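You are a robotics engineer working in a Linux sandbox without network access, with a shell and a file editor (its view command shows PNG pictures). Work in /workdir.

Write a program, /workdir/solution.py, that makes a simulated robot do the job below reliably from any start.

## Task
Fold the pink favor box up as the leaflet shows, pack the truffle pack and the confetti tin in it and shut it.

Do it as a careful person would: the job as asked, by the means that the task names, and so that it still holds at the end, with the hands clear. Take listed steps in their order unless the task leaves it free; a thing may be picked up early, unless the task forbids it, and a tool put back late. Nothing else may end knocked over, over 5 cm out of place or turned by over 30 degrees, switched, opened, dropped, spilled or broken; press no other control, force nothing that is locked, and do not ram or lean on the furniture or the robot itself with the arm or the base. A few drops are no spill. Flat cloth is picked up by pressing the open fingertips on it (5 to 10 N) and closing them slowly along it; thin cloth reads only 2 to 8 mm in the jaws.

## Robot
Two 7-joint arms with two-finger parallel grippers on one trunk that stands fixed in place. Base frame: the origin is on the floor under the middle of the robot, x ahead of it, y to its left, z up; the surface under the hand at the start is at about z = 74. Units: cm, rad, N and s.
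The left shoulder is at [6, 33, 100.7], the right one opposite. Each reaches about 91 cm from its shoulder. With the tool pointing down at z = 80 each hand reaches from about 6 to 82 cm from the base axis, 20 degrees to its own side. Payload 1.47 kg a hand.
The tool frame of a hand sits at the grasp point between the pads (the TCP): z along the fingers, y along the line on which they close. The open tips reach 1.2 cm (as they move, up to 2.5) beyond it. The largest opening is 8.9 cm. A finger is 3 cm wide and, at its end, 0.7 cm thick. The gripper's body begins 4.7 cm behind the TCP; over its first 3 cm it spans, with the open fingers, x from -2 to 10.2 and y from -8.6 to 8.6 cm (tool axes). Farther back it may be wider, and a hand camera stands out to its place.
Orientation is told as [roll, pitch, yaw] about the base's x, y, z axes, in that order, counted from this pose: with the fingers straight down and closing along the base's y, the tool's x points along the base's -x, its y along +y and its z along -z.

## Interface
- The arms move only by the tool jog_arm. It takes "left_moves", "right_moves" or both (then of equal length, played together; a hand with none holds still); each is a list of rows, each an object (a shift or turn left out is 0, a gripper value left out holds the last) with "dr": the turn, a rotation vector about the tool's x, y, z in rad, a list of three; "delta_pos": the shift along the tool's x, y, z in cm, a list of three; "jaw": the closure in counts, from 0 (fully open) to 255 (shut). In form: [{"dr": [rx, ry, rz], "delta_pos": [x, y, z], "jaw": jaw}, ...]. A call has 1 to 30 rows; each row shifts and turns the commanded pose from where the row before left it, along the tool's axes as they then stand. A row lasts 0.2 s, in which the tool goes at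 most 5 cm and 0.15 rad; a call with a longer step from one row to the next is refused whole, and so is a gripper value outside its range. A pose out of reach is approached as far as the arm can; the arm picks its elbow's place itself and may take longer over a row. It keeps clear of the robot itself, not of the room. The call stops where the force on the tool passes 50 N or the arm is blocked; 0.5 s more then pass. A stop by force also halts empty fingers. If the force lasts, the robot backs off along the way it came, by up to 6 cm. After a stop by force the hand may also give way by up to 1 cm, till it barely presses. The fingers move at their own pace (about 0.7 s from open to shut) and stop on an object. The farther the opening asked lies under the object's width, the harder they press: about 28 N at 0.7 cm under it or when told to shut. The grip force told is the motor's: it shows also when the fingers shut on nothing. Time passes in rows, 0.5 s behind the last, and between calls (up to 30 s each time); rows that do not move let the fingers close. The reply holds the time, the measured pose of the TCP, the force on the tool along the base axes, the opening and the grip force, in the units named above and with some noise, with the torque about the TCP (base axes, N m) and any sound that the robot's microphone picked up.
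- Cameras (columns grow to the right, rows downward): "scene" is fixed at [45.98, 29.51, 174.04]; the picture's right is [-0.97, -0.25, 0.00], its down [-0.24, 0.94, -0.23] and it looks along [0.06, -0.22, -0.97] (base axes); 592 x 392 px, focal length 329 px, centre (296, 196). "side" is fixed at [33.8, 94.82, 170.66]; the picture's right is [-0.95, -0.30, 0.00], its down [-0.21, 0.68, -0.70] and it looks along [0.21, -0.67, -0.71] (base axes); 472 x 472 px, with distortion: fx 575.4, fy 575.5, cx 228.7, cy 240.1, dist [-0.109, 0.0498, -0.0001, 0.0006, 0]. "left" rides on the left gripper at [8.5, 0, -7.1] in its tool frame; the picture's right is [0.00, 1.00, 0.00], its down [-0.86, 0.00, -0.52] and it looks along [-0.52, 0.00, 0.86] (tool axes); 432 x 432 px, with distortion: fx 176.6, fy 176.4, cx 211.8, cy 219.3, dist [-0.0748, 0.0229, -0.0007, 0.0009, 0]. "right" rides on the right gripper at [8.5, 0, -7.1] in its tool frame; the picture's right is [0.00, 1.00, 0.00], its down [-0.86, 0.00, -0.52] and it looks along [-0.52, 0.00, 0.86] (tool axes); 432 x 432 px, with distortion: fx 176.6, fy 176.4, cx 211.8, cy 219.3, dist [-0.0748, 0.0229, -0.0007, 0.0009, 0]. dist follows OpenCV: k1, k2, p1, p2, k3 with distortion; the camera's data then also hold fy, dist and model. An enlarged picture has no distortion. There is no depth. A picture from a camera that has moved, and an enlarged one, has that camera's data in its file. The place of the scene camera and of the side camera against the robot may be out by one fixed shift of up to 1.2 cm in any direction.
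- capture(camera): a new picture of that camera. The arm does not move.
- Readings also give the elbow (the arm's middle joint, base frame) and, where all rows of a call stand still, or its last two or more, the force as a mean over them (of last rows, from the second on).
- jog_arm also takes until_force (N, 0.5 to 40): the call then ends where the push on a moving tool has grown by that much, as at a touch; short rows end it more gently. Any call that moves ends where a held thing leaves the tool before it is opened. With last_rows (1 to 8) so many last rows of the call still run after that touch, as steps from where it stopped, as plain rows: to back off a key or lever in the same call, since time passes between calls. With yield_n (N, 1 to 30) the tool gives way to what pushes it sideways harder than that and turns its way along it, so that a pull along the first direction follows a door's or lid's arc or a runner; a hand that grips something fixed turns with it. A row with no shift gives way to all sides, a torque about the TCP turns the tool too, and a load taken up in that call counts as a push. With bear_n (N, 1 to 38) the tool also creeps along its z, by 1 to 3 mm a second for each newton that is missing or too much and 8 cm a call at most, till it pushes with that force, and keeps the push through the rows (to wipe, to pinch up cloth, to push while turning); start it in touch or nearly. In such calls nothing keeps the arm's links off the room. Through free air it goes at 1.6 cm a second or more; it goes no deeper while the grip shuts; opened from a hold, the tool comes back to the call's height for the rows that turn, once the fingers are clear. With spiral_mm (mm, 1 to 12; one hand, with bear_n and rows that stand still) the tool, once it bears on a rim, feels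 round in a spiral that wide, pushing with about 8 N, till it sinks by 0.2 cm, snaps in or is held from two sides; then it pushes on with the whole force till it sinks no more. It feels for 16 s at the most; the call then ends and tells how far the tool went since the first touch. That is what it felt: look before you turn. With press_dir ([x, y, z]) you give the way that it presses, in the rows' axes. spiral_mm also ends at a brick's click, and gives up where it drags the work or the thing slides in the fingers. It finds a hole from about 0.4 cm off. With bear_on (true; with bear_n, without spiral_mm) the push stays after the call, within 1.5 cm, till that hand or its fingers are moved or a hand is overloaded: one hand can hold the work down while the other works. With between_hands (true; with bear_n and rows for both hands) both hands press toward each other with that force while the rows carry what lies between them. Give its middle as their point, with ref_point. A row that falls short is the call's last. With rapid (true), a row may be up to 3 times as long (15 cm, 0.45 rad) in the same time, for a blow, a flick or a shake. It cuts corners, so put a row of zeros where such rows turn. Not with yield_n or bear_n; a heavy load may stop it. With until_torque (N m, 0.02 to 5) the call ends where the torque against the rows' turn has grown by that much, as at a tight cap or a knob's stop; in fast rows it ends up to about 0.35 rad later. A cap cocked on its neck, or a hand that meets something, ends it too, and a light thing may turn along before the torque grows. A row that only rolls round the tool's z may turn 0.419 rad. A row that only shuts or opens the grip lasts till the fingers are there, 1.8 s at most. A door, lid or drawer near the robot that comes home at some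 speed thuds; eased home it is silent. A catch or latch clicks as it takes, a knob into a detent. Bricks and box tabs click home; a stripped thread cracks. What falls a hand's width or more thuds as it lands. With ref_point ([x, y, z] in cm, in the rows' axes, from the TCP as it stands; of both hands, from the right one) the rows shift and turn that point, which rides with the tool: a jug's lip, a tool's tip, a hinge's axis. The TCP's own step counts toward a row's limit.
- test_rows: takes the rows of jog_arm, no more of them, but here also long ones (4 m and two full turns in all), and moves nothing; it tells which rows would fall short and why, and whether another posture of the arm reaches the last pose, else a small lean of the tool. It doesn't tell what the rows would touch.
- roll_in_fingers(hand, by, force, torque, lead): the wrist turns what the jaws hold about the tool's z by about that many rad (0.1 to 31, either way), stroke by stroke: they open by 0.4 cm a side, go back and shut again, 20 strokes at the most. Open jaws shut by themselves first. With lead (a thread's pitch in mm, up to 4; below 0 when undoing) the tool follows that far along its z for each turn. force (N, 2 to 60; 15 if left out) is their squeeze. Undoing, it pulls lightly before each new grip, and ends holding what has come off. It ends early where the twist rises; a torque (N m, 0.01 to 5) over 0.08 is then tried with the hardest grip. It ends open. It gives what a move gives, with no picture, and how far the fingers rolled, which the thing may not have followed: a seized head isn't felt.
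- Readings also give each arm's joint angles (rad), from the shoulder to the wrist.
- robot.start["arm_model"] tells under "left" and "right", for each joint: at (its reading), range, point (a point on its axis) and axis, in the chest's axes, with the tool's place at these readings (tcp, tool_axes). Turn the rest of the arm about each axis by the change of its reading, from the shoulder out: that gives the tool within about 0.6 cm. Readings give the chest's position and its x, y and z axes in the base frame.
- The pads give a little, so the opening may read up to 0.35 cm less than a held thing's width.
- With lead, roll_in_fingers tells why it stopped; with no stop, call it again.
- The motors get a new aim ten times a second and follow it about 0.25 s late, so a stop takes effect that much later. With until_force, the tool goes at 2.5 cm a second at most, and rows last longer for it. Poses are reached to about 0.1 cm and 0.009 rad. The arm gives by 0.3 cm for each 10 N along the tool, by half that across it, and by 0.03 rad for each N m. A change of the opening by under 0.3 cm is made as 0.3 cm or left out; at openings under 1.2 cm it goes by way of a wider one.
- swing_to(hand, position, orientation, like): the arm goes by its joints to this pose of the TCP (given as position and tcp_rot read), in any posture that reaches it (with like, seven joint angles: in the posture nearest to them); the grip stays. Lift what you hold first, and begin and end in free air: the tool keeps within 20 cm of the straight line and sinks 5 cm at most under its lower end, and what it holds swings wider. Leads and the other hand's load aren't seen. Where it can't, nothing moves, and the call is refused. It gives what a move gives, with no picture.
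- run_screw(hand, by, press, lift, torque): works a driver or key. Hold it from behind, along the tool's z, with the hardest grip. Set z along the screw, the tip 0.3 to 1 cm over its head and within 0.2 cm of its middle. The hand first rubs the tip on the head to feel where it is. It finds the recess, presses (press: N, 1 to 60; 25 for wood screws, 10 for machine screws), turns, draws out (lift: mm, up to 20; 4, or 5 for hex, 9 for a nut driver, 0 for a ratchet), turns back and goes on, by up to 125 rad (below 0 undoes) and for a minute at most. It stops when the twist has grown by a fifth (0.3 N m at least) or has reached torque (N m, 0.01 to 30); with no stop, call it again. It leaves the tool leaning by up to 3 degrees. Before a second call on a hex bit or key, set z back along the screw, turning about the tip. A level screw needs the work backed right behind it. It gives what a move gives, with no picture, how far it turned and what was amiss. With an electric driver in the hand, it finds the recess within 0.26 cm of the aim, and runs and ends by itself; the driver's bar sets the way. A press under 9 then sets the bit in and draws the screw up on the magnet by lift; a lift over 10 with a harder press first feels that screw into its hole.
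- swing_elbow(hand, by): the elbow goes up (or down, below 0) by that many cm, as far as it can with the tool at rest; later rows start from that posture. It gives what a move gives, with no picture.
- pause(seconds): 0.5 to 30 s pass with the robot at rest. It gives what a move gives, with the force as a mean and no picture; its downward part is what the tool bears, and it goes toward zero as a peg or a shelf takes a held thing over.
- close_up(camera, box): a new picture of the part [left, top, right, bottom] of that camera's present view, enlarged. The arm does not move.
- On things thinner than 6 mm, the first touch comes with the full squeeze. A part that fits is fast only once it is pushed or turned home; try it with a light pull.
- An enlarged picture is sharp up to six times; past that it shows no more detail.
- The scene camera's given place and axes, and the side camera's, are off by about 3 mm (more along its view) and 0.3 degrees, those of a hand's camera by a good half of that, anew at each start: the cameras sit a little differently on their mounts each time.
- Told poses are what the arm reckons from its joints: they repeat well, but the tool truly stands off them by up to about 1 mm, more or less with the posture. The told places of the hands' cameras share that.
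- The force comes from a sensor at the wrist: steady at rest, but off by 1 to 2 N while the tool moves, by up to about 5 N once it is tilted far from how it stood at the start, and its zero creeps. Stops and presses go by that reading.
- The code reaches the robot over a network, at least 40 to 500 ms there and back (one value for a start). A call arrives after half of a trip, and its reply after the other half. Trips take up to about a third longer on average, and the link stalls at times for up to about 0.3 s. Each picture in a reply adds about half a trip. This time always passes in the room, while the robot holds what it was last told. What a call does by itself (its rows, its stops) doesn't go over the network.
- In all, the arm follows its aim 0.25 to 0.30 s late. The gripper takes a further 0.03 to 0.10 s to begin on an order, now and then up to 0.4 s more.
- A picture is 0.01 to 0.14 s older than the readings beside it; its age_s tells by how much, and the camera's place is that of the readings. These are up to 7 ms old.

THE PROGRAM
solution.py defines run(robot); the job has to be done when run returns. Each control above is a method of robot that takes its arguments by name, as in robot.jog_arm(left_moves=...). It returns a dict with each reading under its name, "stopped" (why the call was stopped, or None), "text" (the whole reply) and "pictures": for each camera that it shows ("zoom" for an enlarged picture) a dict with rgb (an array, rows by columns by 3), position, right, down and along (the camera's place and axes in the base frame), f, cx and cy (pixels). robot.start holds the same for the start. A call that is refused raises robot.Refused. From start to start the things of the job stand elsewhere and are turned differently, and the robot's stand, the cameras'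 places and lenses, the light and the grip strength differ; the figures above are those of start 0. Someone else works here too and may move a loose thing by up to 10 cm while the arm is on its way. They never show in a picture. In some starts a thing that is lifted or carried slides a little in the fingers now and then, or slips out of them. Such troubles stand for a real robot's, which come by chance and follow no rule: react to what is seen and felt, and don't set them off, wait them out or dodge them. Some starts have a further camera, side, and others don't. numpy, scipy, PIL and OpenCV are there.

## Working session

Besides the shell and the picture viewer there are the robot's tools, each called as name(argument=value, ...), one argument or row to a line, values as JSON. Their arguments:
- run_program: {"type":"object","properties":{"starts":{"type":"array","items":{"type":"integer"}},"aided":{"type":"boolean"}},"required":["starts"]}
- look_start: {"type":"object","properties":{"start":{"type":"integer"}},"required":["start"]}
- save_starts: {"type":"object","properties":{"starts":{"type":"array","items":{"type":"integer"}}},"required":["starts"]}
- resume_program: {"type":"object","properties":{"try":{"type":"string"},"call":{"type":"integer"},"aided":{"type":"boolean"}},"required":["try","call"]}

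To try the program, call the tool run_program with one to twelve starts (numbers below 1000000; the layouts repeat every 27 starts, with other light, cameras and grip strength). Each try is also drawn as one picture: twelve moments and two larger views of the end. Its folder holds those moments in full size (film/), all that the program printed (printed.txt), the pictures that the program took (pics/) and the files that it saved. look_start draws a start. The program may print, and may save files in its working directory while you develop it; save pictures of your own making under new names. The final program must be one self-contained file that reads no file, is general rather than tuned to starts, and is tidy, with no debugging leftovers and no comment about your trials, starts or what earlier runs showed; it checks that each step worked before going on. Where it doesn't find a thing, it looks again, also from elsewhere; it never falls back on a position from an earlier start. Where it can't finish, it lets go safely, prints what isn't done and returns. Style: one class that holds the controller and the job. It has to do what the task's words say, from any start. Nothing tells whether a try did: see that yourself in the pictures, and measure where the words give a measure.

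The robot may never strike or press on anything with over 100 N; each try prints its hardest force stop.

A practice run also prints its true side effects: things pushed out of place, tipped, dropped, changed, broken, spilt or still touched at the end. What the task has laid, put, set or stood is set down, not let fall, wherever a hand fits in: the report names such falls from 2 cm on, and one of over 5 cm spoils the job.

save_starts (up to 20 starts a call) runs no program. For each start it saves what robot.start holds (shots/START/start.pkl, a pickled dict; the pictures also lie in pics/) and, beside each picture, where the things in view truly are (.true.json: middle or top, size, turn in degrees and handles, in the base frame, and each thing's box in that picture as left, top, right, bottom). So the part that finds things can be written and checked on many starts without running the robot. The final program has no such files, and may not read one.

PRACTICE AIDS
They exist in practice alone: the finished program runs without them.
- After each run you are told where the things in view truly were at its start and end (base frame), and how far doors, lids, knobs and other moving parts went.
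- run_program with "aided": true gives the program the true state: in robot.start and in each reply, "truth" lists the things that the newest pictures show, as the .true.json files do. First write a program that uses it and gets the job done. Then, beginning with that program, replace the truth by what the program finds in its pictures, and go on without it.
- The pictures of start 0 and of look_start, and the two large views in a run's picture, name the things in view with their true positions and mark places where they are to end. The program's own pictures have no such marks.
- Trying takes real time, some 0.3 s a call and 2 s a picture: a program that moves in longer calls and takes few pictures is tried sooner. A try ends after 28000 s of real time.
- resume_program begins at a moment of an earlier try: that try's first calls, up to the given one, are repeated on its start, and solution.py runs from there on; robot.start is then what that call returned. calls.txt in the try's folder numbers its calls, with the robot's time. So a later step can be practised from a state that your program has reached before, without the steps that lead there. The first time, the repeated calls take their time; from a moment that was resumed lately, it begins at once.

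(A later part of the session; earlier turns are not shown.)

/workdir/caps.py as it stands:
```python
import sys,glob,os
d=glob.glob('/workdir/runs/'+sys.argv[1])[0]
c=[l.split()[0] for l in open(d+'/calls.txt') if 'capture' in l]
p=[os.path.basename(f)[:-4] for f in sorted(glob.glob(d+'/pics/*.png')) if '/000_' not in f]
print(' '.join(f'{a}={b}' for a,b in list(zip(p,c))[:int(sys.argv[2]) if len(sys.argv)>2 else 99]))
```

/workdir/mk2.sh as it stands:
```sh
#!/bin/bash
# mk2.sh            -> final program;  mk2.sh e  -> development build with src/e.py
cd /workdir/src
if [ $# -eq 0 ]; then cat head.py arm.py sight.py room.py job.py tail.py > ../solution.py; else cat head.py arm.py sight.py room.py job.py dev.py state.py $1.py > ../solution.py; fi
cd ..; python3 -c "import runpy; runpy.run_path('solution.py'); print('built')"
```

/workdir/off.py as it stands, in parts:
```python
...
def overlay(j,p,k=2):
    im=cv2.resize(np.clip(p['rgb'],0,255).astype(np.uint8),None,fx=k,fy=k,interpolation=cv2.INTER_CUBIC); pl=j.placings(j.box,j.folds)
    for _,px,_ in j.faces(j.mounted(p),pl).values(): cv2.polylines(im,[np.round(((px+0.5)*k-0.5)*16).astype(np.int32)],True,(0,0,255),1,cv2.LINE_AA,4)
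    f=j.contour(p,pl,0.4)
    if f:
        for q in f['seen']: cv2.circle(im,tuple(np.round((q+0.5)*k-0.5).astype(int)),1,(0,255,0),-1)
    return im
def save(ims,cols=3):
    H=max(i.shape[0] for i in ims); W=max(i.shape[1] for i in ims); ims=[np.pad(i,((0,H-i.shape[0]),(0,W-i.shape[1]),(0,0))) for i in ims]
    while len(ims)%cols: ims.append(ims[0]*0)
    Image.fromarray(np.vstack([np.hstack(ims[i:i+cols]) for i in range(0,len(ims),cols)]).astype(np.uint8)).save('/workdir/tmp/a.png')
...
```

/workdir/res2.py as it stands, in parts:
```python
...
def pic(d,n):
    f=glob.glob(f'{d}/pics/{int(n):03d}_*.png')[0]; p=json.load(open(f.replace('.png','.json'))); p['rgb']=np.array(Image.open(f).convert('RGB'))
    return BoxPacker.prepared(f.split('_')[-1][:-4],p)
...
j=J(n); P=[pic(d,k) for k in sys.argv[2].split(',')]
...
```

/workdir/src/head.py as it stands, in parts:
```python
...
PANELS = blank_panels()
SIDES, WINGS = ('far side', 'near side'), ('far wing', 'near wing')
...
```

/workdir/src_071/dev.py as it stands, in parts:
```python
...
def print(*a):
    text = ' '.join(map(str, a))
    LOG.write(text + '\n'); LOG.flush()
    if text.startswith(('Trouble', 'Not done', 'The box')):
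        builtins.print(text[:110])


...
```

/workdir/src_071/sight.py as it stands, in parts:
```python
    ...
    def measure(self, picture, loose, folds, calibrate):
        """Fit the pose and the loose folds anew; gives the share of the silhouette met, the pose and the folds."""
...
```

resume_program(
  try="071_start44",
  call=93,
  aided=true,
)

```text
start 44: the program ran to its end; ended at 837 s after 346 calls; force stops 0; side effects: none; picture: runs/077_start44/film.png
truly, at the start (base frame, cm): pink favor box middle [64.0, -14.9, 74.1], turned -3.0 degrees; truffle pack middle [62.8, -39.7, 74.9], turned 158.0 degrees; pink favor box inside top [64.0, -14.8, 74.3], turned -3.0 degrees; confetti tin middle [61.2, 20.1, 74.9], turned 177.0 degrees; pink favor box left front ear middle [51.9, -23.5, 74.1], turned to -0.0 degrees (shut 90.0, open 0.0); pink favor box left lid wing middle [54.7, 4.4, 74.1], turned to 0.0 degrees (shut 90.0, open 0.0); pink favor box left back ear middle [53.0, -5.1, 74.1], turned to 0.0 degrees (shut 90.0, open 0.0); pink favor box left side middle [52.5, -14.3, 74.1], turned to -0.0 degrees (shut 90.0, open 0.0); pink favor box wall top middle [63.2, -27.6, 74.1], turned to -0.0 degrees (shut 90.0, open 0.0); pink favor box inner wall middle [63.1, -30.8, 74.1], turned to -0.0 degrees (shut 90.0, open 0.0); pink favor box front wall middle [63.4, -24.5, 74.1], turned to -0.0 degrees (shut 90.0, open 0.0); pink favor box lid middle [65.0, 3.6, 74.1], turned to -0.0 degrees (shut 90.0, open 0.0); pink favor box lid flap middle [65.5, 12.1, 74.1], turned to -0.0 degrees (shut 90.0, open 0.0); pink favor box back wall middle [64.5, -5.4, 74.1], turned to -0.0 degrees (shut 90.0, open 0.0); coupe glass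 middle [64.1, -51.6, 78.4], turned -90.0 degrees; pink favor box right front ear middle [74.9, -24.8, 74.1], turned to -0.0 degrees (shut 90.0, open 0.0)
truly, at the end (base frame, cm): pink favor box middle [56.7, -2.7, 74.2], turned 1.0 degrees; truffle pack middle [62.8, -39.7, 74.9], turned 158.0 degrees; pink favor box inside top [56.7, -2.6, 74.3], turned 1.0 degrees; confetti tin middle [76.1, 25.1, 74.9], turned 177.0 degrees; pink favor box wall top middle [56.8, -9.1, 79.9], turned to 80.5 degrees (shut 90.0, open 0.0); pink favor box inner wall middle [56.8, -8.7, 77.1], turned to 98.7 degrees (shut 90.0, open 0.0); pink favor box front wall middle [56.8, -9.4, 77.0], turned to 89.6 degrees (shut 90.0, open 0.0); pink favor box right front ear middle [62.5, -8.9, 76.9], turned to 89.6 degrees (shut 90.0, open 0.0); pink favor box left front ear middle [51.2, -9.2, 76.9], turned to 89.6 degrees (shut 90.0, open 0.0); pink favor box right side middle [65.3, -2.5, 77.0], turned to 91.3 degrees (shut 90.0, open 0.0); pink favor box left side middle [48.1, -2.9, 77.0], turned to 91.3 degrees (shut 90.0, open 0.0); pink favor box right back ear middle [62.2, 4.1, 76.9], turned to 82.3 degrees (shut 90.0, open 0.0); pink favor box left back ear middle [50.9, 3.9, 76.9], turned to 81.9 degrees (shut 90.0, open 0.0); pink favor box back wall middle [56.5, 6.8, 74.2], turned to 0.0 degrees (shut 90.0, open 0.0); pink favor box lid middle [56.2, 15.8, 74.2], turned to -0.0 degrees (shut 90.0, open 0.0); pink favor box right lid wing middle [66.5, 16.3, 74.2], turned to 0.1 degrees (shut 90.0, open 0.0)
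truly, parts that move: pink favor box left front ear turns from 90 (shut) to 0 (open) degrees: -0 at the start, -62.7 to 142.5 on the way, 89.6 at the end; pink favor box left lid wing turns from 90 (shut) to 0 (open) degrees: 0 at the start, 0 to 0 on the way, 0 at the end; pink favor box left back ear turns from 90 (shut) to 0 (open) degrees: 0 at the start, -62.6 to 144.3 on the way, 81.9 at the end; pink favor box left side turns from 90 (shut) to 0 (open) degrees: -0 at the start, -2 to 156.3 on the way, 91.3 at the end; pink favor box wall top turns from 90 (shut) to 0 (open) degrees: -0 at the start, -0.1 to 97.1 on the way, 80.5 at the end; pink favor box inner wall turns from 90 (shut) to 0 (open) degrees: -0 at the start, -0 to 108.9 on the way, 98.7 at the end; pink favor box front wall turns from 90 (shut) to 0 (open) degrees: -0 at the start, -0 to 90.4 on the way, 89.6 at the end; pink favor box lid turns from 90 (shut) to 0 (open) degrees: -0 at the start, -0 to 0.8 on the way, -0 at the end
Trouble: the front wall has sprung back
The box is folded, packed and shut.
```

```bash
cd /workdir && sed -E 's/ err.*//; s/^[0-9]+s //; s/see#[0-9]+//' $(ls -d runs/* | tail -1)/log.txt | cut -c1-100
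```

```text
== the sides
 0.94 FS=-1 NS=-1: 
 0.91 FS=-1 NS=-1: 
peak F [ 5.  3. 13.]: rbe=-22 rfe=-22 rs=145
 0.91 FS=87 FFE=-13 FBE=-13: rbe=-13 rfe=-13 rs=88
peak F [ 7.  5. 10.]: rbe=-72 rfe=-72 rs=159
 0.87 FS=96 FFE=-45 FBE=-42: rbe=-42 rfe=-42 rs=95
peak F [-11.   4.  11.]: lbe=-28 lfe=-28 ls=147
 0.90 NS=87 NFE=-24 NBE=-23: lbe=-23 lfe=-23 ls=90
peak F [-2. -2.  7.]: lbe=-63 lfe=-63 ls=156
 0.90 NS=91 NFE=-37 NBE=-34: lbe=-35 lfe=-35 ls=93
== the ears
 0.95 FS=94 NS=90 FBE=-41 NBE=-35: 
 0.95 FS=83 NS=83 FBE=76 NBE=86: lbe=82 ls=86 rbe=82 rs=85
 0.87 FS=83 NS=83 FFE=-43 NFE=-37: 
 0.85 FS=84 NS=83 FFE=82 NFE=89: lfe=81 rfe=82
== the front wall
 0.82 FS=84 NS=82 F=-1 I=2: 
 0.81 FS=83 NS=80 F=33 I=-3: fw=33 iw=3 ls=83 wt=11
before roll: fw=30 lfe=88 ls=92 rfe=88 rs=91
spoil: fw=89 iw=63 lfe=90 rfe=90 wt=97
 0.74 F=51: fw=51 iw=30 lfe=88 rfe=88 wt=52
Trouble: the front wall has sprung back
== the front wall
 0.80 FS=89 NS=93 F=55 I=47: 
before roll: 
[-13.9  10.1] F [0. 2.] w 8.9: 
[-9.9  7.1] F [0. 1.] w 8.9: 
[-7.1  5.7] F [0. 1.] w 8.9: 
[-4.9  6.4] F [-0.  0.] w 8.9: fw=62
[-4.1  6.2] F [-2. -0.] w 7.1: fw=81 lfe=89 rfe=89
[-4.8  5.6] F [-1.  2.] w 4.8: fw=84 iw=32 wt=59
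[-5.   4.3] F [-1.  1.] w 4.2: iw=39 wt=76
[-5.1  3.7] F [0. 3.] w 3.5: fw=86 iw=46 wt=82
[-5.5  2.5] F [2. 2.] w 2.9: fw=88 iw=60 wt=91
[-5.5  1. ] F [3. 4.] w 2.7: iw=63 wt=97
[-5.9  1. ] F [-2.  7.] w 0.9: fw=90 iw=109 wt=71
[-6.   1.2] F [-0.  3.] w 0.9: 
[-6.3  1.5] F [-0.  0.] w 3.0: iw=102 wt=77
[-6.3  9. ] F [-0.  0.] w 3.0: 
 0.82 F=89: iw=101 wt=79
== its tabs
 0.96 : 
      SOUND heard: click, click
The box is folded, packed and shut.
```

```bash
cd /workdir
grep -n -B6 -A4 "does not give" runs/065_start16/log.txt | sed -E 's/ err.*//' | cut -c1-120; t=$(grep -A3 "does not give" runs/065_start16/log.txt | grep -o '^[0-9]*s' | head -1 | tr -d s); awk -v t=$t '$1>t-32 && $1<t-8 {print $1,$2,$3}' runs/065_start16/joints.txt | sed -E 's/\[\[[^]]*\],\[[^]]*\],/ /' | cut -c1-110
```

```text
24-689s == its tabs
25-697s see#28 0.97 : fw=90 iw=102 lfe=90 ls=90 rfe=90 rs=90 wt=77
26-      SOUND heard: click, click
27-720s == the back wall, wings and flap
28-725s see#29 0.96 B=0: iw=99 wt=80
29-798s see#30 0.68 B=10 F=2 FW=1 NW=1: bw=9 ls=89 rs=89
30:Trouble: the flap does not give
31-858s == the back wall, wings and flap
32-863s see#31 0.90 B=12: bw=10 lf=45
33-886s see#32 0.75 B=12 F=41 FW=1 NW=1: 
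34-977s peak F [1. 2. 1.]: lf=116
826.6 steer<hook<crease<fold_lid  [0.6,3.8,1.5],[-0.4,-1.1,26.2]]
827.7 steer<hook<crease<fold_lid  [-0.3,4.0,3.7],[-0.3,-0.6,26.0]]
828.8 steer<hook<crease<fold_lid  [-0.4,4.1,3.7],[-0.4,-0.6,26.0]]
829.8 steer<hook<crease<fold_lid  [0.4,4.1,1.8],[-0.3,-0.7,26.1]]
831.7 hook<crease<fold_lid  [1.2,4.0,-0.2],[-0.6,-0.8,26.3]]
833.4 hook<crease<fold_lid  [0.9,5.5,-0.7],[-0.2,-0.6,25.9]]
835.3 crease<fold_lid  [-0.6,3.1,0.2],[-0.8,-1.2,26.2]]
838.2 crease<fold_lid  [0.1,0.7,-1.7],[-0.5,-0.7,26.0]]
840.1 crease<fold_lid  [0.2,-0.2,-0.7],[-0.1,-0.3,25.5]]
842.2 crease<fold_lid  [0.1,-0.1,-0.4],[-0.5,-1.0,26.7]]
844.3 crease<fold_lid  [0.2,0.3,0.0],[-1.0,-0.4,3.7]]
846.4 let_go<retreat  [0.2,-0.2,-0.6],[-0.4,0.7,4.1]]
848.2 rise<let_go<retreat  [-0.1,-0.1,-0.4],[-0.2,0.7,4.2]]
```

```bash
cd /workdir && ./mk2.sh && cp -r src src_078 && python3 clear.py 2.2 | head -30 && awk 'length>120' solution.py | wc -l && python3 -m pyflakes solution.py
```

```text
built
===== (57, 0, 0)
the sides
the ears
the front wall
  1.5 fore finger aft camera [ 0.  -3.   9.5] [ 0.   4.5 -0.5] fold_front:1156 < <module>:75
its tabs
the back wall, wings and flap
  1.4 fore camera aft finger [ 0.  16.5 -0.5] [ 0.  24.7  4.1] crease:1035 < fold_lid:1226
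  1.9 fore camera aft finger [ 0.  16.5 -0.5] [ 8.2 20.5  3.7] crease:1035 < fold_lid:1226
  1.7 fore camera aft body [ 0.  16.5 -0.5] [ 6.9 19.8  3.5] crease:1043 < fold_lid:1226
  1.7 fore camera aft body [ 0.  16.5 -0.5] [ 7.1 19.8  3.6] crease:1047 < fold_lid:1226
  2.0 fore camera aft finger [ 0.  16.5 -0.5] [-8.2 20.5  3.7] crease:1035 < fold_lid:1226
  2.0 fore camera aft body [ 0.  16.5 -0.5] [-6.9 19.9  3.7] crease:1043 < fold_lid:1226
  2.0 fore camera aft body [ 0.  16.5 -0.5] [-7.1 19.9  3.8] crease:1047 < fold_lid:1226
shutting
===== (52.3, 0, 0)
the sides
the ears
the front wall
  1.5 fore finger aft camera [ 0.  -3.   9.5] [ 0.   4.5 -0.5] fold_front:1156 < <module>:75
its tabs
the back wall, wings and flap
  1.4 fore camera aft finger [ 0.  16.5 -0.5] [ 0.  24.7  4.1] crease:1035 < fold_lid:1226
  1.9 fore camera aft finger [ 0.  16.5 -0.5] [ 8.2 20.5  3.7] crease:1035 < fold_lid:1226
  1.7 fore camera aft body [ 0.  16.5 -0.5] [ 6.9 19.8  3.5] crease:1043 < fold_lid:1226
  1.7 fore camera aft body [ 0.  16.5 -0.5] [ 7.1 19.8  3.6] crease:1047 < fold_lid:1226
  2.0 fore camera aft finger [ 0.  16.5 -0.5] [-8.2 20.5  3.7] crease:1035 < fold_lid:1226
  2.0 fore camera aft body [ 0.  16.5 -0.5] [-6.9 19.9  3.7] crease:1043 < fold_lid:1226
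  2.0 fore camera aft body [ 0.  16.5 -0.5] [-7.1 19.9  3.8] crease:1047 < fold_lid:1226
shutting
0
python3.13: No module named pyflakes
```

run_program(
  starts=[53,60,71,27,28,29],
)

```text
start 53: the program ran to its end; ended at 1207 s after 639 calls; force stops 0; side effects: none; picture: runs/078_start53/film.png
truly, at the start (base frame, cm): pink favor box middle [57.9, -6.7, 74.1], turned 23.0 degrees; truffle pack middle [48.8, -28.5, 74.9], turned 174.0 degrees; pink favor box inside top [57.8, -6.5, 74.3], turned 23.0 degrees; confetti tin middle [52.4, 32.3, 74.9], turned 20.0 degrees; pink favor box lid middle [50.7, 10.4, 74.1], turned to -0.0 degrees (shut 90.0, open 0.0); pink favor box left lid wing middle [41.1, 6.6, 74.1], turned to 0.0 degrees (shut 90.0, open 0.0); pink favor box lid flap middle [47.4, 18.2, 74.1], turned to -0.0 degrees (shut 90.0, open 0.0); pink favor box left front ear middle [50.9, -19.7, 74.1], turned to -0.0 degrees (shut 90.0, open 0.0); pink favor box back wall middle [54.2, 2.1, 74.1], turned to -0.0 degrees (shut 90.0, open 0.0); pink favor box left back ear middle [43.7, -2.6, 74.1], turned to 0.0 degrees (shut 90.0, open 0.0); pink favor box left side middle [47.3, -11.2, 74.1], turned to -0.0 degrees (shut 90.0, open 0.0); pink favor box right lid wing middle [60.1, 14.7, 74.1], turned to 0.0 degrees (shut 90.0, open 0.0); coupe glass middle [54.1, -41.7, 78.4], turned -90.0 degrees; pink favor box right back ear middle [64.9, 6.3, 74.1], turned to 0.0 degrees (shut 90.0, open 0.0); pink favor box front wall middle [61.6, -15.5, 74.1], turned to -0.0 degrees (shut 90.0, open 0.0); pink favor box wall top middle [62.9, -18.4, 74.1], turned to -0.0 degrees (shut 90.0, open 0.0)
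truly, at the end (base frame, cm): pink favor box middle [55.3, 0.7, 74.1], turned -1.0 degrees; truffle pack middle [55.3, 3.9, 75.2], turned 179.0 degrees; pink favor box inside top [55.3, 0.9, 74.3], turned -1.0 degrees; confetti tin middle [55.2, -1.6, 75.2], turned -66.0 degrees; coupe glass middle [46.0, -58.3, 78.4], turned -90.0 degrees; coupe glass middle [51.5, -51.5, 78.4], turned -90.0 degrees; coupe glass middle [54.1, -41.7, 78.4], turned -90.0 degrees; coupe glass middle [61.9, -48.1, 78.4], turned -90.0 degrees
truly, parts that move: pink favor box lid turns from 90 (shut) to 0 (open) degrees: -0 at the start, -0.3 to 91.8 on the way, 91.8 at the end; pink favor box left lid wing turns from 90 (shut) to 0 (open) degrees: 0 at the start, 0 to 166 on the way, 98.5 at the end; pink favor box lid flap turns from 90 (shut) to 0 (open) degrees: -0 at the start, -0 to 119.4 on the way, 88 at the end; pink favor box left front ear turns from 90 (shut) to 0 (open) degrees: -0 at the start, -68.8 to 143.8 on the way, 89.6 at the end; pink favor box back wall turns from 90 (shut) to 0 (open) degrees: -0 at the start, -1.2 to 90.4 on the way, 87.8 at the end; pink favor box left back ear turns from 90 (shut) to 0 (open) degrees: 0 at the start, -68.7 to 144.3 on the way, 89.7 at the end; pink favor box left side turns from 90 (shut) to 0 (open) degrees: -0 at the start, -0 to 158 on the way, 89.2 at the end; pink favor box right lid wing turns from 90 (shut) to 0 (open) degrees: 0 at the start, 0 to 158.4 on the way, 92.3 at the end
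The box is folded, packed and shut.

start 60: the program ran to its end; ended at 1093 s after 585 calls; force stops 0; side effects: none; picture: runs/078_start60/film.png
truly, at the start (base frame, cm): pink favor box middle [57.6, -2.4, 74.1], turned 172.0 degrees; truffle pack middle [76.7, -31.5, 74.9], turned -16.0 degrees; pink favor box inside top [57.6, -2.6, 74.3], turned 172.0 degrees; confetti tin middle [57.3, 31.6, 74.9], turned 30.0 degrees; coupe glass middle [51.0, -63.3, 78.4], turned -90.0 degrees; coupe glass middle [56.5, -56.5, 78.4], turned -90.0 degrees; pink favor box right front ear middle [47.5, 8.3, 74.1], turned to -0.0 degrees (shut 90.0, open 0.0); coupe glass middle [59.1, -46.6, 78.4], turned -90.0 degrees; pink favor box right side middle [46.2, -0.8, 74.1], turned to -0.0 degrees (shut 90.0, open 0.0); coupe glass middle [66.9, -53.1, 78.4], turned -90.0 degrees; pink favor box wall top middle [59.4, 10.1, 74.1], turned to -0.0 degrees (shut 90.0, open 0.0); pink favor box front wall middle [58.9, 7.0, 74.1], turned to -0.0 degrees (shut 90.0, open 0.0); pink favor box inner wall middle [59.8, 13.3, 74.1], turned to -0.0 degrees (shut 90.0, open 0.0); pink favor box right back ear middle [44.9, -10.0, 74.1], turned to 0.0 degrees (shut 90.0, open 0.0); coupe glass middle [56.4, -90.3, 78.4], turned -90.0 degrees; drip tray middle [67.5, -73.5, 74.9], turned -90.0 degrees
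truly, at the end (base frame, cm): pink favor box middle [53.3, 2.5, 74.1], turned 179.0 degrees; truffle pack middle [86.3, -34.0, 74.9], turned -16.0 degrees; pink favor box inside top [53.3, 2.4, 74.3], turned 179.0 degrees; confetti tin middle [57.3, 31.6, 74.9], turned 30.0 degrees; coupe glass middle [51.0, -63.3, 78.4], turned -90.0 degrees; coupe glass middle [56.5, -56.5, 78.4], turned -90.0 degrees; coupe glass middle [59.1, -46.6, 78.4], turned -90.0 degrees
truly, parts that move: pink favor box right front ear turns from 90 (shut) to 0 (open) degrees: -0 at the start, -68.1 to 144.2 on the way, 89.6 at the end; pink favor box right side turns from 90 (shut) to 0 (open) degrees: -0 at the start, -0.1 to 157.7 on the way, 88.8 at the end; pink favor box wall top turns from 90 (shut) to 0 (open) degrees: -0 at the start, -0.1 to 97.3 on the way, 79.7 at the end; pink favor box front wall turns from 90 (shut) to 0 (open) degrees: -0 at the start, -0 to 90.2 on the way, 89.6 at the end; pink favor box inner wall turns from 90 (shut) to 0 (open) degrees: -0 at the start, -0.5 to 109.8 on the way, 99.5 at the end; pink favor box right back ear turns from 90 (shut) to 0 (open) degrees: 0 at the start, -68 to 143.6 on the way, 80.8 at the end; pink favor box back wall turns from 90 (shut) to 0 (open) degrees: -0 at the start, -0.8 to 72.5 on the way, 14 at the end; pink favor box right lid wing turns from 90 (shut) to 0 (open) degrees: 0 at the start, 0 to 156.1 on the way, 92.4 at the end
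Trouble: the truffle pack has moved
Trouble: the truffle pack was not found
Trouble: the truffle pack was not found
Trouble: the truffle pack was not found
Not done: packing the truffle pack; packing the confetti tin; shutting

start 71: the program ran to its end; ended at 2292 s after 1294 calls; force stops 0; side effects: none; picture: runs/078_start71/film.png
truly, at the start (base frame, cm): pink favor box middle [64.0, -14.9, 74.1], turned -3.0 degrees; truffle pack middle [62.8, -39.7, 74.9], turned 158.0 degrees; pink favor box inside top [64.0, -14.8, 74.3], turned -3.0 degrees; confetti tin middle [61.2, 20.1, 74.9], turned 177.0 degrees; pink favor box left lid wing middle [54.7, 4.4, 74.1], turned to 0.0 degrees (shut 90.0, open 0.0); pink favor box left back ear middle [53.0, -5.1, 74.1], turned to 0.0 degrees (shut 90.0, open 0.0); pink favor box lid middle [65.0, 3.6, 74.1], turned to -0.0 degrees (shut 90.0, open 0.0); pink favor box lid flap middle [65.5, 12.1, 74.1], turned to -0.0 degrees (shut 90.0, open 0.0); pink favor box left side middle [52.5, -14.3, 74.1], turned to -0.0 degrees (shut 90.0, open 0.0); pink favor box back wall middle [64.5, -5.4, 74.1], turned to -0.0 degrees (shut 90.0, open 0.0); pink favor box left front ear middle [51.9, -23.5, 74.1], turned to -0.0 degrees (shut 90.0, open 0.0); pink favor box right lid wing middle [75.3, 3.3, 74.1], turned to 0.0 degrees (shut 90.0, open 0.0); pink favor box right back ear middle [76.0, -6.3, 74.1], turned to 0.0 degrees (shut 90.0, open 0.0); pink favor box wall top middle [63.2, -27.6, 74.1], turned to -0.0 degrees (shut 90.0, open 0.0); pink favor box inner wall middle [63.1, -30.8, 74.1], turned to -0.0 degrees (shut 90.0, open 0.0); pink favor box front wall middle [63.4, -24.5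, 74.1], turned to -0.0 degrees (shut 90.0, open 0.0)
truly, at the end (base frame, cm): pink favor box middle [56.8, -2.9, 74.2], turned -3.0 degrees; truffle pack middle [62.8, -39.7, 74.9], turned 158.0 degrees; pink favor box inside top [56.8, -2.8, 74.3], turned -3.0 degrees; confetti tin middle [75.7, 25.1, 74.9], turned 177.0 degrees; coupe glass middle [56.0, -68.3, 78.4], turned -90.0 degrees
truly, parts that move: pink favor box left lid wing turns from 90 (shut) to 0 (open) degrees: 0 at the start, 0 to 0 on the way, 0 at the end; pink favor box left back ear turns from 90 (shut) to 0 (open) degrees: 0 at the start, -69.5 to 0 on the way, -35.8 at the end; pink favor box lid turns from 90 (shut) to 0 (open) degrees: -0 at the start, -0 to -0 on the way, 0 at the end; pink favor box lid flap turns from 90 (shut) to 0 (open) degrees: -0 at the start, -0 to -0 on the way, 0 at the end; pink favor box left side turns from 90 (shut) to 0 (open) degrees: -0 at the start, -1.8 to 158.5 on the way, 93.1 at the end; pink favor box back wall turns from 90 (shut) to 0 (open) degrees: -0 at the start, -0.1 to -0 on the way, -0 at the end; pink favor box left front ear turns from 90 (shut) to 0 (open) degrees: -0 at the start, -69.5 to -0 on the way, -35.8 at the end; pink favor box right lid wing turns from 90 (shut) to 0 (open) degrees: 0 at the start, 0 to 0 on the way, 0 at the end
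Trouble: the near side does not stay up
Trouble: the near side does not stay up
Trouble: the near side does not stay up
Trouble: the near side does not stay up
Not done: the sides; the ears; the front wall; its tabs; the back wall, wings and flap; packing the truffle pack; packing the confetti tin; shutting

start 27: the program ran to its end; ended at 1181 s after 594 calls; force stops 0; side effects: none; picture: runs/078_start27/film.png
truly, at the start (base frame, cm): pink favor box middle [58.6, 1.9, 74.1], turned -19.0 degrees; truffle pack middle [52.3, -26.4, 74.9], turned -20.0 degrees; pink favor box inside top [58.6, 2.1, 74.3], turned -19.0 degrees; confetti tin middle [61.2, 38.0, 74.9], turned -32.0 degrees; pink favor box left lid wing middle [55.0, 23.1, 74.1], turned to 0.0 degrees (shut 90.0, open 0.0); pink favor box left back ear middle [50.7, 14.4, 74.1], turned to 0.0 degrees (shut 90.0, open 0.0); pink favor box inner wall middle [53.4, -13.1, 74.1], turned to -0.0 degrees (shut 90.0, open 0.0); pink favor box lid middle [64.6, 19.4, 74.1], turned to -0.0 degrees (shut 90.0, open 0.0); pink favor box wall top middle [54.4, -10.1, 74.1], turned to -0.0 degrees (shut 90.0, open 0.0); pink favor box left side middle [47.7, 5.7, 74.1], turned to -0.0 degrees (shut 90.0, open 0.0); pink favor box left front ear middle [44.7, -3.1, 74.1], turned to -0.0 degrees (shut 90.0, open 0.0); pink favor box back wall middle [61.7, 10.9, 74.1], turned to -0.0 degrees (shut 90.0, open 0.0); pink favor box lid flap middle [67.4, 27.5, 74.1], turned to -0.0 degrees (shut 90.0, open 0.0); pink favor box front wall middle [55.4, -7.1, 74.1], turned to -0.0 degrees (shut 90.0, open 0.0); coupe glass middle [59.0, -36.6, 78.4], turned -90.0 degrees; pink favor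 box right front ear middle [66.4, -10.6, 74.1], turned to -0.0 degrees (shut 90.0, open 0.0)
truly, at the end (base frame, cm): pink favor box middle [53.4, 1.8, 74.1], turned -1.0 degrees; truffle pack middle [53.3, 5.2, 75.2], turned -1.0 degrees; pink favor box inside top [53.4, 2.0, 74.3], turned -1.0 degrees; confetti tin middle [53.5, -0.3, 75.2], turned -123.0 degrees; coupe glass middle [51.0, -53.3, 78.4], turned -90.0 degrees; coupe glass middle [56.5, -46.5, 78.4], turned -90.0 degrees; coupe glass middle [59.0, -36.6, 78.4], turned -90.0 degrees
truly, parts that move: pink favor box left lid wing turns from 90 (shut) to 0 (open) degrees: 0 at the start, 0 to 157.3 on the way, 92.1 at the end; pink favor box left back ear turns from 90 (shut) to 0 (open) degrees: 0 at the start, -67.6 to 142.8 on the way, 89.8 at the end; pink favor box inner wall turns from 90 (shut) to 0 (open) degrees: -0 at the start, -0 to 110.1 on the way, 99 at the end; pink favor box lid turns from 90 (shut) to 0 (open) degrees: -0 at the start, -0.2 to 92.1 on the way, 92.1 at the end; pink favor box wall top turns from 90 (shut) to 0 (open) degrees: -0 at the start, -0.1 to 97.3 on the way, 80.2 at the end; pink favor box left side turns from 90 (shut) to 0 (open) degrees: -0 at the start, -0.1 to 157.9 on the way, 89.3 at the end; pink favor box left front ear turns from 90 (shut) to 0 (open) degrees: -0 at the start, -67.6 to 143.7 on the way, 89.6 at the end; pink favor box back wall turns from 90 (shut) to 0 (open) degrees: -0 at the start, -1.1 to 90.4 on the way, 87.8 at the end
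The box is folded, packed and shut.

start 28: the program ran to its end; ended at 1166 s after 629 calls; force stops 0; side effects: none; picture: runs/078_start28/film.png
truly, at the start (base frame, cm): pink favor box middle [54.2, -0.4, 74.1], turned 29.0 degrees; truffle pack middle [54.2, -25.6, 74.9], turned 27.0 degrees; pink favor box inside top [54.2, -0.3, 74.3], turned 29.0 degrees; confetti tin middle [70.8, 31.3, 74.9], turned 13.0 degrees; pink favor box left front ear middle [48.7, -14.1, 74.1], turned to -0.0 degrees (shut 90.0, open 0.0); pink favor box left side middle [44.2, -6.0, 74.1], turned to -0.0 degrees (shut 90.0, open 0.0); pink favor box front wall middle [58.9, -8.8, 74.1], turned to -0.0 degrees (shut 90.0, open 0.0); pink favor box wall top middle [60.4, -11.5, 74.1], turned to -0.0 degrees (shut 90.0, open 0.0); coupe glass middle [54.0, -36.7, 78.4], turned -90.0 degrees; pink favor box inner wall middle [61.9, -14.3, 74.1], turned to -0.0 degrees (shut 90.0, open 0.0); pink favor box left back ear middle [39.7, 2.1, 74.1], turned to 0.0 degrees (shut 90.0, open 0.0); pink favor box back wall middle [49.6, 7.9, 74.1], turned to -0.0 degrees (shut 90.0, open 0.0); coupe glass middle [51.5, -46.5, 78.4], turned -90.0 degrees; pink favor box left lid wing middle [36.1, 11.1, 74.1], turned to 0.0 degrees (shut 90.0, open 0.0); pink favor box right front ear middle [68.8, -2.9, 74.1], turned to -0.0 degrees (shut 90.0, open 0.0); coupe glass middle [61.9, -43.1, 78.4], turned -90.0 degrees
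truly, at the end (base frame, cm): pink favor box middle [55.1, 1.8, 74.1], turned 1.0 degrees; truffle pack middle [54.9, 5.1, 75.2], turned 1.0 degrees; pink favor box inside top [55.1, 2.0, 74.3], turned 1.0 degrees; confetti tin middle [55.2, -0.4, 75.2], turned -75.0 degrees; coupe glass middle [46.0, -53.3, 78.4], turned -90.0 degrees; coupe glass middle [51.5, -46.5, 78.4], turned -90.0 degrees; coupe glass middle [54.0, -36.7, 78.4], turned -90.0 degrees
truly, parts that move: pink favor box left front ear turns from 90 (shut) to 0 (open) degrees: -0 at the start, -67.4 to 143 on the way, 89.6 at the end; pink favor box left side turns from 90 (shut) to 0 (open) degrees: -0 at the start, -0 to 157.8 on the way, 89.2 at the end; pink favor box front wall turns from 90 (shut) to 0 (open) degrees: -0 at the start, -0 to 90.3 on the way, 89.6 at the end; pink favor box wall top turns from 90 (shut) to 0 (open) degrees: -0 at the start, -0.1 to 97.1 on the way, 80.3 at the end; pink favor box inner wall turns from 90 (shut) to 0 (open) degrees: -0 at the start, -0 to 109.3 on the way, 98.9 at the end; pink favor box left back ear turns from 90 (shut) to 0 (open) degrees: 0 at the start, -67.3 to 145.3 on the way, 89.6 at the end; pink favor box back wall turns from 90 (shut) to 0 (open) degrees: -0 at the start, -0.3 to 90.4 on the way, 87.8 at the end; pink favor box left lid wing turns from 90 (shut) to 0 (open) degrees: 0 at the start, 0 to 155.7 on the way, 92.4 at the end
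Trouble: the truffle pack has moved
The box is folded, packed and shut.

start 29: the program ran to its end; ended at 1583 s after 724 calls; force stops 0; side effects: none; picture: runs/078_start29/film.png
truly, at the start (base frame, cm): pink favor box middle [64.1, -5.8, 74.1], turned 23.0 degrees; truffle pack middle [80.8, -35.0, 74.9], turned -17.0 degrees; pink favor box inside top [64.0, -5.6, 74.3], turned 23.0 degrees; confetti tin middle [63.4, 27.2, 74.9], turned -171.0 degrees; coupe glass middle [51.0, -63.3, 78.4], turned -90.0 degrees; pink favor box lid flap middle [53.3, 19.0, 74.1], turned to -0.0 degrees (shut 90.0, open 0.0); pink favor box left lid wing middle [47.1, 7.4, 74.1], turned to 0.0 degrees (shut 90.0, open 0.0); coupe glass middle [56.5, -56.5, 78.4], turned -90.0 degrees; pink favor box lid middle [56.7, 11.2, 74.1], turned to -0.0 degrees (shut 90.0, open 0.0); pink favor box left back ear middle [49.8, -1.9, 74.1], turned to 0.0 degrees (shut 90.0, open 0.0); coupe glass middle [59.1, -46.6, 78.4], turned -90.0 degrees; pink favor box back wall middle [60.3, 2.9, 74.1], turned to -0.0 degrees (shut 90.0, open 0.0); pink favor box right lid wing middle [66.1, 15.6, 74.1], turned to 0.0 degrees (shut 90.0, open 0.0); coupe glass middle [66.9, -53.1, 78.4], turned -90.0 degrees; coupe glass middle [56.4, -90.3, 78.4], turned -90.0 degrees; pink favor box right back ear middle [71.0, 7.3, 74.1], turned to 0.0 degrees (shut 90.0, open 0.0)
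truly, at the end (base frame, cm): pink favor box middle [53.5, 0.3, 74.1], turned 2.0 degrees; truffle pack middle [53.3, 3.6, 75.2], turned 1.0 degrees; pink favor box inside top [53.5, 0.5, 74.3], turned 2.0 degrees; confetti tin middle [53.6, -1.9, 75.2], turned 101.0 degrees; coupe glass middle [51.0, -63.3, 78.4], turned -90.0 degrees; coupe glass middle [56.5, -56.5, 78.4], turned -90.0 degrees; coupe glass middle [59.1, -46.6, 78.4], turned -90.0 degrees
truly, parts that move: pink favor box lid flap turns from 90 (shut) to 0 (open) degrees: -0 at the start, -0 to 114.2 on the way, 88.2 at the end; pink favor box left lid wing turns from 90 (shut) to 0 (open) degrees: 0 at the start, -0.1 to 164.3 on the way, 97.7 at the end; pink favor box lid turns from 90 (shut) to 0 (open) degrees: -0 at the start, -3 to 91.6 on the way, 91.6 at the end; pink favor box left back ear turns from 90 (shut) to 0 (open) degrees: 0 at the start, -33.4 to 143.7 on the way, 89.7 at the end; pink favor box back wall turns from 90 (shut) to 0 (open) degrees: -0 at the start, -1 to 90.4 on the way, 87.8 at the end; pink favor box right lid wing turns from 90 (shut) to 0 (open) degrees: 0 at the start, 0 to 156.2 on the way, 93 at the end; pink favor box right back ear turns from 90 (shut) to 0 (open) degrees: 0 at the start, -73 to 145.2 on the way, 89.7 at the end; pink favor box left side turns from 90 (shut) to 0 (open) degrees: -0 at the start, -0.1 to 148.1 on the way, 89.2 at the end
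Trouble: the confetti tin has moved
Trouble: the flap does not give
The box is folded, packed and shut.
```

```bash
cd /workdir
sed -n 1,64p src/room.py; sed -n '/def nearer_hand/,$p' src/room.py; ls runs/078_start60/pics | grep png | tail -22 | tr '\n' ' '; echo; python3 caps.py 078_start71 26
```

```text
    # Seeing the table and the items

    def shade(self, picture, height):
        """The cells of the top view at this height in which the picture shows the box."""
        eye = self.mounted(picture)['position']
        return painted([cells(eye + (outline - eye) * (eye[2] - self.table - height) / (eye[2] - outline[:, 2:]))
                        for outline in self.outlines(self.box)]) > 0

    def contrast(self, picture, height):
        """Top views of how unlike the bare table the picture is (1 and more: something else) and how much lighter."""
        around = spaced(self.shade(picture, 0.0))
        flat = np.log(self.top_view(picture, 0.0) + 10)
        bare = (self.bare if self.bare.any() else around < 6) & (around > 1) & np.isfinite(flat[..., 0])
        if bare.sum() < 500:
            return np.full((2, *MAP_SHAPE), np.nan)
        tones = flat[bare]
        tones = tones[tones[:, 1] - tones[:, 0] >= np.percentile(tones[:, 1] - tones[:, 0], 30)]
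        tone = np.log(self.top_view(picture, height) + 10) - np.median(tones, 0)
        light = tone.mean(-1)
        tint = np.linalg.norm(tone - light[..., None], axis=-1)
        return np.hypot(tint / 0.09, np.maximum(light / 0.45, -light)), light

    def ground(self, middle):
        """How high the box's floor or open lid lies under a base-frame place; 0 beside them."""
        x, y, _ = self.local(np.array([*middle, 0]))
        rise = max(y - BACK_CREASE[1], 0) * np.tan(np.radians(np.clip(self.folds['back'], 0, 40)))
        return FLOOR + rise if abs(x) < 8.5 and -6.5 < y < 24 else 0.0

    def spot(self, picture, name, height=0.0):
        """Whether the picture shows an item lying at this height, and the likeliest place and turn for it."""
        top = height + ITEMS[name][2]
        rgb = np.nan_to_num(self.top_view(picture, top))
        r, g, b = np.moveaxis(rgb / (rgb.sum(-1, keepdims=True) + 45), -1, 0)
        shade, redness = self.shade(picture, top), r - g - np.abs(b - g) / 2
        unlike, lighter = np.nan_to_num(self.contrast(picture, top))
        thing = np.clip((lighter - 0.25) / 0.35 if name == TIN else (unlike - 0.7) / 0.6, 0, 1)
        thing *= 1 - (spaced(shade) < 1) * np.clip(redness / 0.02, 0, 1)
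        inside = (spaced(~shade) > 0.7) & rgb.any(-1)
        if height and inside.any():
            thing[inside] = np.clip(2.5 - redness[inside] / np.median(redness[inside]) / 0.3, 0, 1)
            if name == TIN:
                yellow = np.clip((g - b - np.median((g - b)[inside]) - 0.003) / 0.008, 0, 1)
                glare = (rgb[..., 1] > 240) & ~self.patch(TRUFFLE, 0.3)
                thing[inside] *= np.maximum(yellow, glare)[inside]
        best, size = (-np.inf,), (16 * MAP_SCALE + 1,) * 2
        for yaw in np.arange(-90, 90, 180 if name == TIN else 6):
            core, body, gap, outer = (painted([(footprint(name, yaw, margin)[:, 1::-1] + 8) * MAP_SCALE], size)
                                      for margin in (-0.7, -0.1, 0.2, 1.0))
            core, brim, body, around = (mask / mask.sum() for mask in (core, body - core, body, outer - gap))
            colour = cv2.filter2D(g - b, -1, 3 * (brim - core) if name == TIN else around - body)
            match = cv2.filter2D(thing, -1, body - around) + np.minimum(6 * colour, 0.35)
            best = max(best, (match.max(), np.unravel_index(match.argmax(), MAP_SHAPE), yaw))
        score, middle, yaw = best[0], MAP_CORNER + np.array(best[1]) / MAP_SCALE, best[2]
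        for _ in range(3):
            moments = cv2.moments(thing * painted([cells(footprint(name, yaw, 0.4)[:, :2] + middle)]))
            middle = MAP_CORNER + np.array([moments['m01'], moments['m10']]) / max(moments['m00'], 1) / MAP_SCALE
            yaw = np.degrees(np.arctan2(2 * moments['mu11'], moments['mu02'] - moments['mu20'])) / 2
        return score > (0.95 if name == TIN else 0.75), middle, 0.0 if name == TIN else yaw

    def patch(self, name, margin=0.0):
        """The cells that an item takes where it was last seen."""
        return painted([cells(footprint(name, yaw, margin)[:, :2] + middle)
                        for item, (middle, yaw) in self.items.items() if item == name]) > 0
    def nearer_hand(self, point=None):
        """The hand on whose side a base-frame point, or else the box, lies; the other is taken out of its way."""
        left = (self.world((0, 4, 0)) if point is None else point)[1] > 0
        self.stand_by(HANDS[int(left)])
        return HANDS[int(not left)]

    def find(self, name):
        """Look closely at an item where it was last seen, else search for it; gives the hand that is over it."""
        def guesses():
            if name in self.items:
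                yield self.items[name][0]
            for picture in self.overviews():
                yield self.spot(picture, name)[1]
        for middle in guesses():
            for _ in range(2):
                hand = self.nearer_hand(middle)
                middle = np.clip(middle, (self.edge, -55), (82, 55))
                picture = self.look(hand, self.local(np.array([*middle, 0])), 26, self.azimuth(0.0), 20)
                seen, *self.items[name] = self.spot(picture, name, self.ground(middle))
                if not seen:
                    del self.items[name]
                    break
                if np.linalg.norm(self.items[name][0] - middle) < 3:
                    self.chart(picture)
                    return hand
                middle = self.items[name][0]
        raise RuntimeError(f'the {name} was not found')

    def survey(self):
        """Find the blank and the items, and map the table."""
        overview = self.find_box(np.arange(-178, 180, 4.0))
        near = self.locate(self.nearer_hand())
        self.fit([overview, near], reaches=(2.0, 1.2, 0.8, 0.5), calibrate=True)
        for name in ITEMS:
            seen, *place = self.spot(overview, name)
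            if seen:
                self.items[name] = place
        self.chart(overview)
        for name in ITEMS:
            self.find(name)
563_right.png 566_right.png 570_right.png 573_right.png 576_scene.png 579_right.png 582_right.png 585_left.png 590_left.png 593_right.png 598_right.png 601_right.png 605_right.png 608_right.png 611_scene.png 614_right.png 617_right.png 620_left.png 625_left.png 628_right.png 633_right.png 636_right.png 
004_scene=3 009_right=7 013_right=10 019_left=15 023_left=18 029_left=23 047_right=37 069_left=55 075_right=59 093_left=74 097_left=77 100_left=80 104_left=83 1060_left=87 1068_left=90 1079_left=93 109_right=97 112_right=112 1147_left=149 116_right=162 120_left=198 1218_left=268 1287_left=338 1356_left=407 137_left=415 179_left=426
```

```bash
cd /workdir && ls runs/078_start71/pics | grep png | sort -n | tr '\n' ' ' | cut -c1-700; cat > /tmp/t.py <<'EOF'
import sys
sys.argv=['x','078_start71','97,100,104,109,112,116']
import os; os.environ['EDGE']='48.3'
exec(open('/workdir/res2.py').read())
ns=sorted(int(os.path.basename(f).split('_')[0]) for f in glob.glob(d+'/pics/*_left.png')); ns=[k for k in ns if k>130][:9]
ims=[]
for i,k in enumerate(ns):
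    p=pic(d,k)
    if i==0: loose=list(SIDES)
    else:
        name='far side' if i<3 else 'near side'; loose=[name,*(q for q in PANELS if PANELS[q][0]==name)]; j.folds[name]=0.58*(151 if i in(1,3) else 156)
    r=j.measure(p,loose,j.folds,False); print(k,round(r[0],2),r[1],[round(j.folds[q]) for q in loose])
    if i in (3,4,5): ims.append(overlay(j,p,3)[150:850,250:1000])
save(ims,3)
EOF
python3 /tmp/t.py
```

```text
000_left.png 000_right.png 000_scene.png 000_side.png 004_scene.png 009_right.png 013_right.png 019_left.png 023_left.png 029_left.png 047_right.png 069_left.png 075_right.png 093_left.png 097_left.png 100_left.png 104_left.png 109_right.png 112_right.png 116_right.png 120_left.png 137_left.png 179_left.png 194_left.png 233_left.png 308_left.png 382_left.png 454_left.png 462_left.png 473_left.png 545_left.png 617_left.png 689_left.png 761_left.png 769_left.png 779_left.png 848_left.png 918_left.png 990_left.png 1060_left.png 1068_left.png 1079_left.png 1147_left.png 1218_left.png 1287_left.png 1356_left.png 
calib 0.9473684210526315 [56.55 -2.84 -0.15]
137 0.91 [56.71 -2.77 -0.04] [-1, -1]
179 0.91 [56.26 -2.77  2.45] [84, -10, -9]
194 0.89 [56.2  -2.81  2.69] [97, -45, -42]
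233 0.68 [56.58 -2.87  1.52] [42, 4, 7]
308 0.68 [56.64 -2.86  1.14] [30, 4, 7]
382 0.67 [56.65 -2.86  0.85] [36, 4, 7]
454 0.67 [56.7  -2.85  0.58] [36, 4, 7]
462 0.76 [56.52 -2.93  0.43] [30, 6, 7]
473 0.68 [56.65 -2.86  0.52] [34, 6, 7]
```

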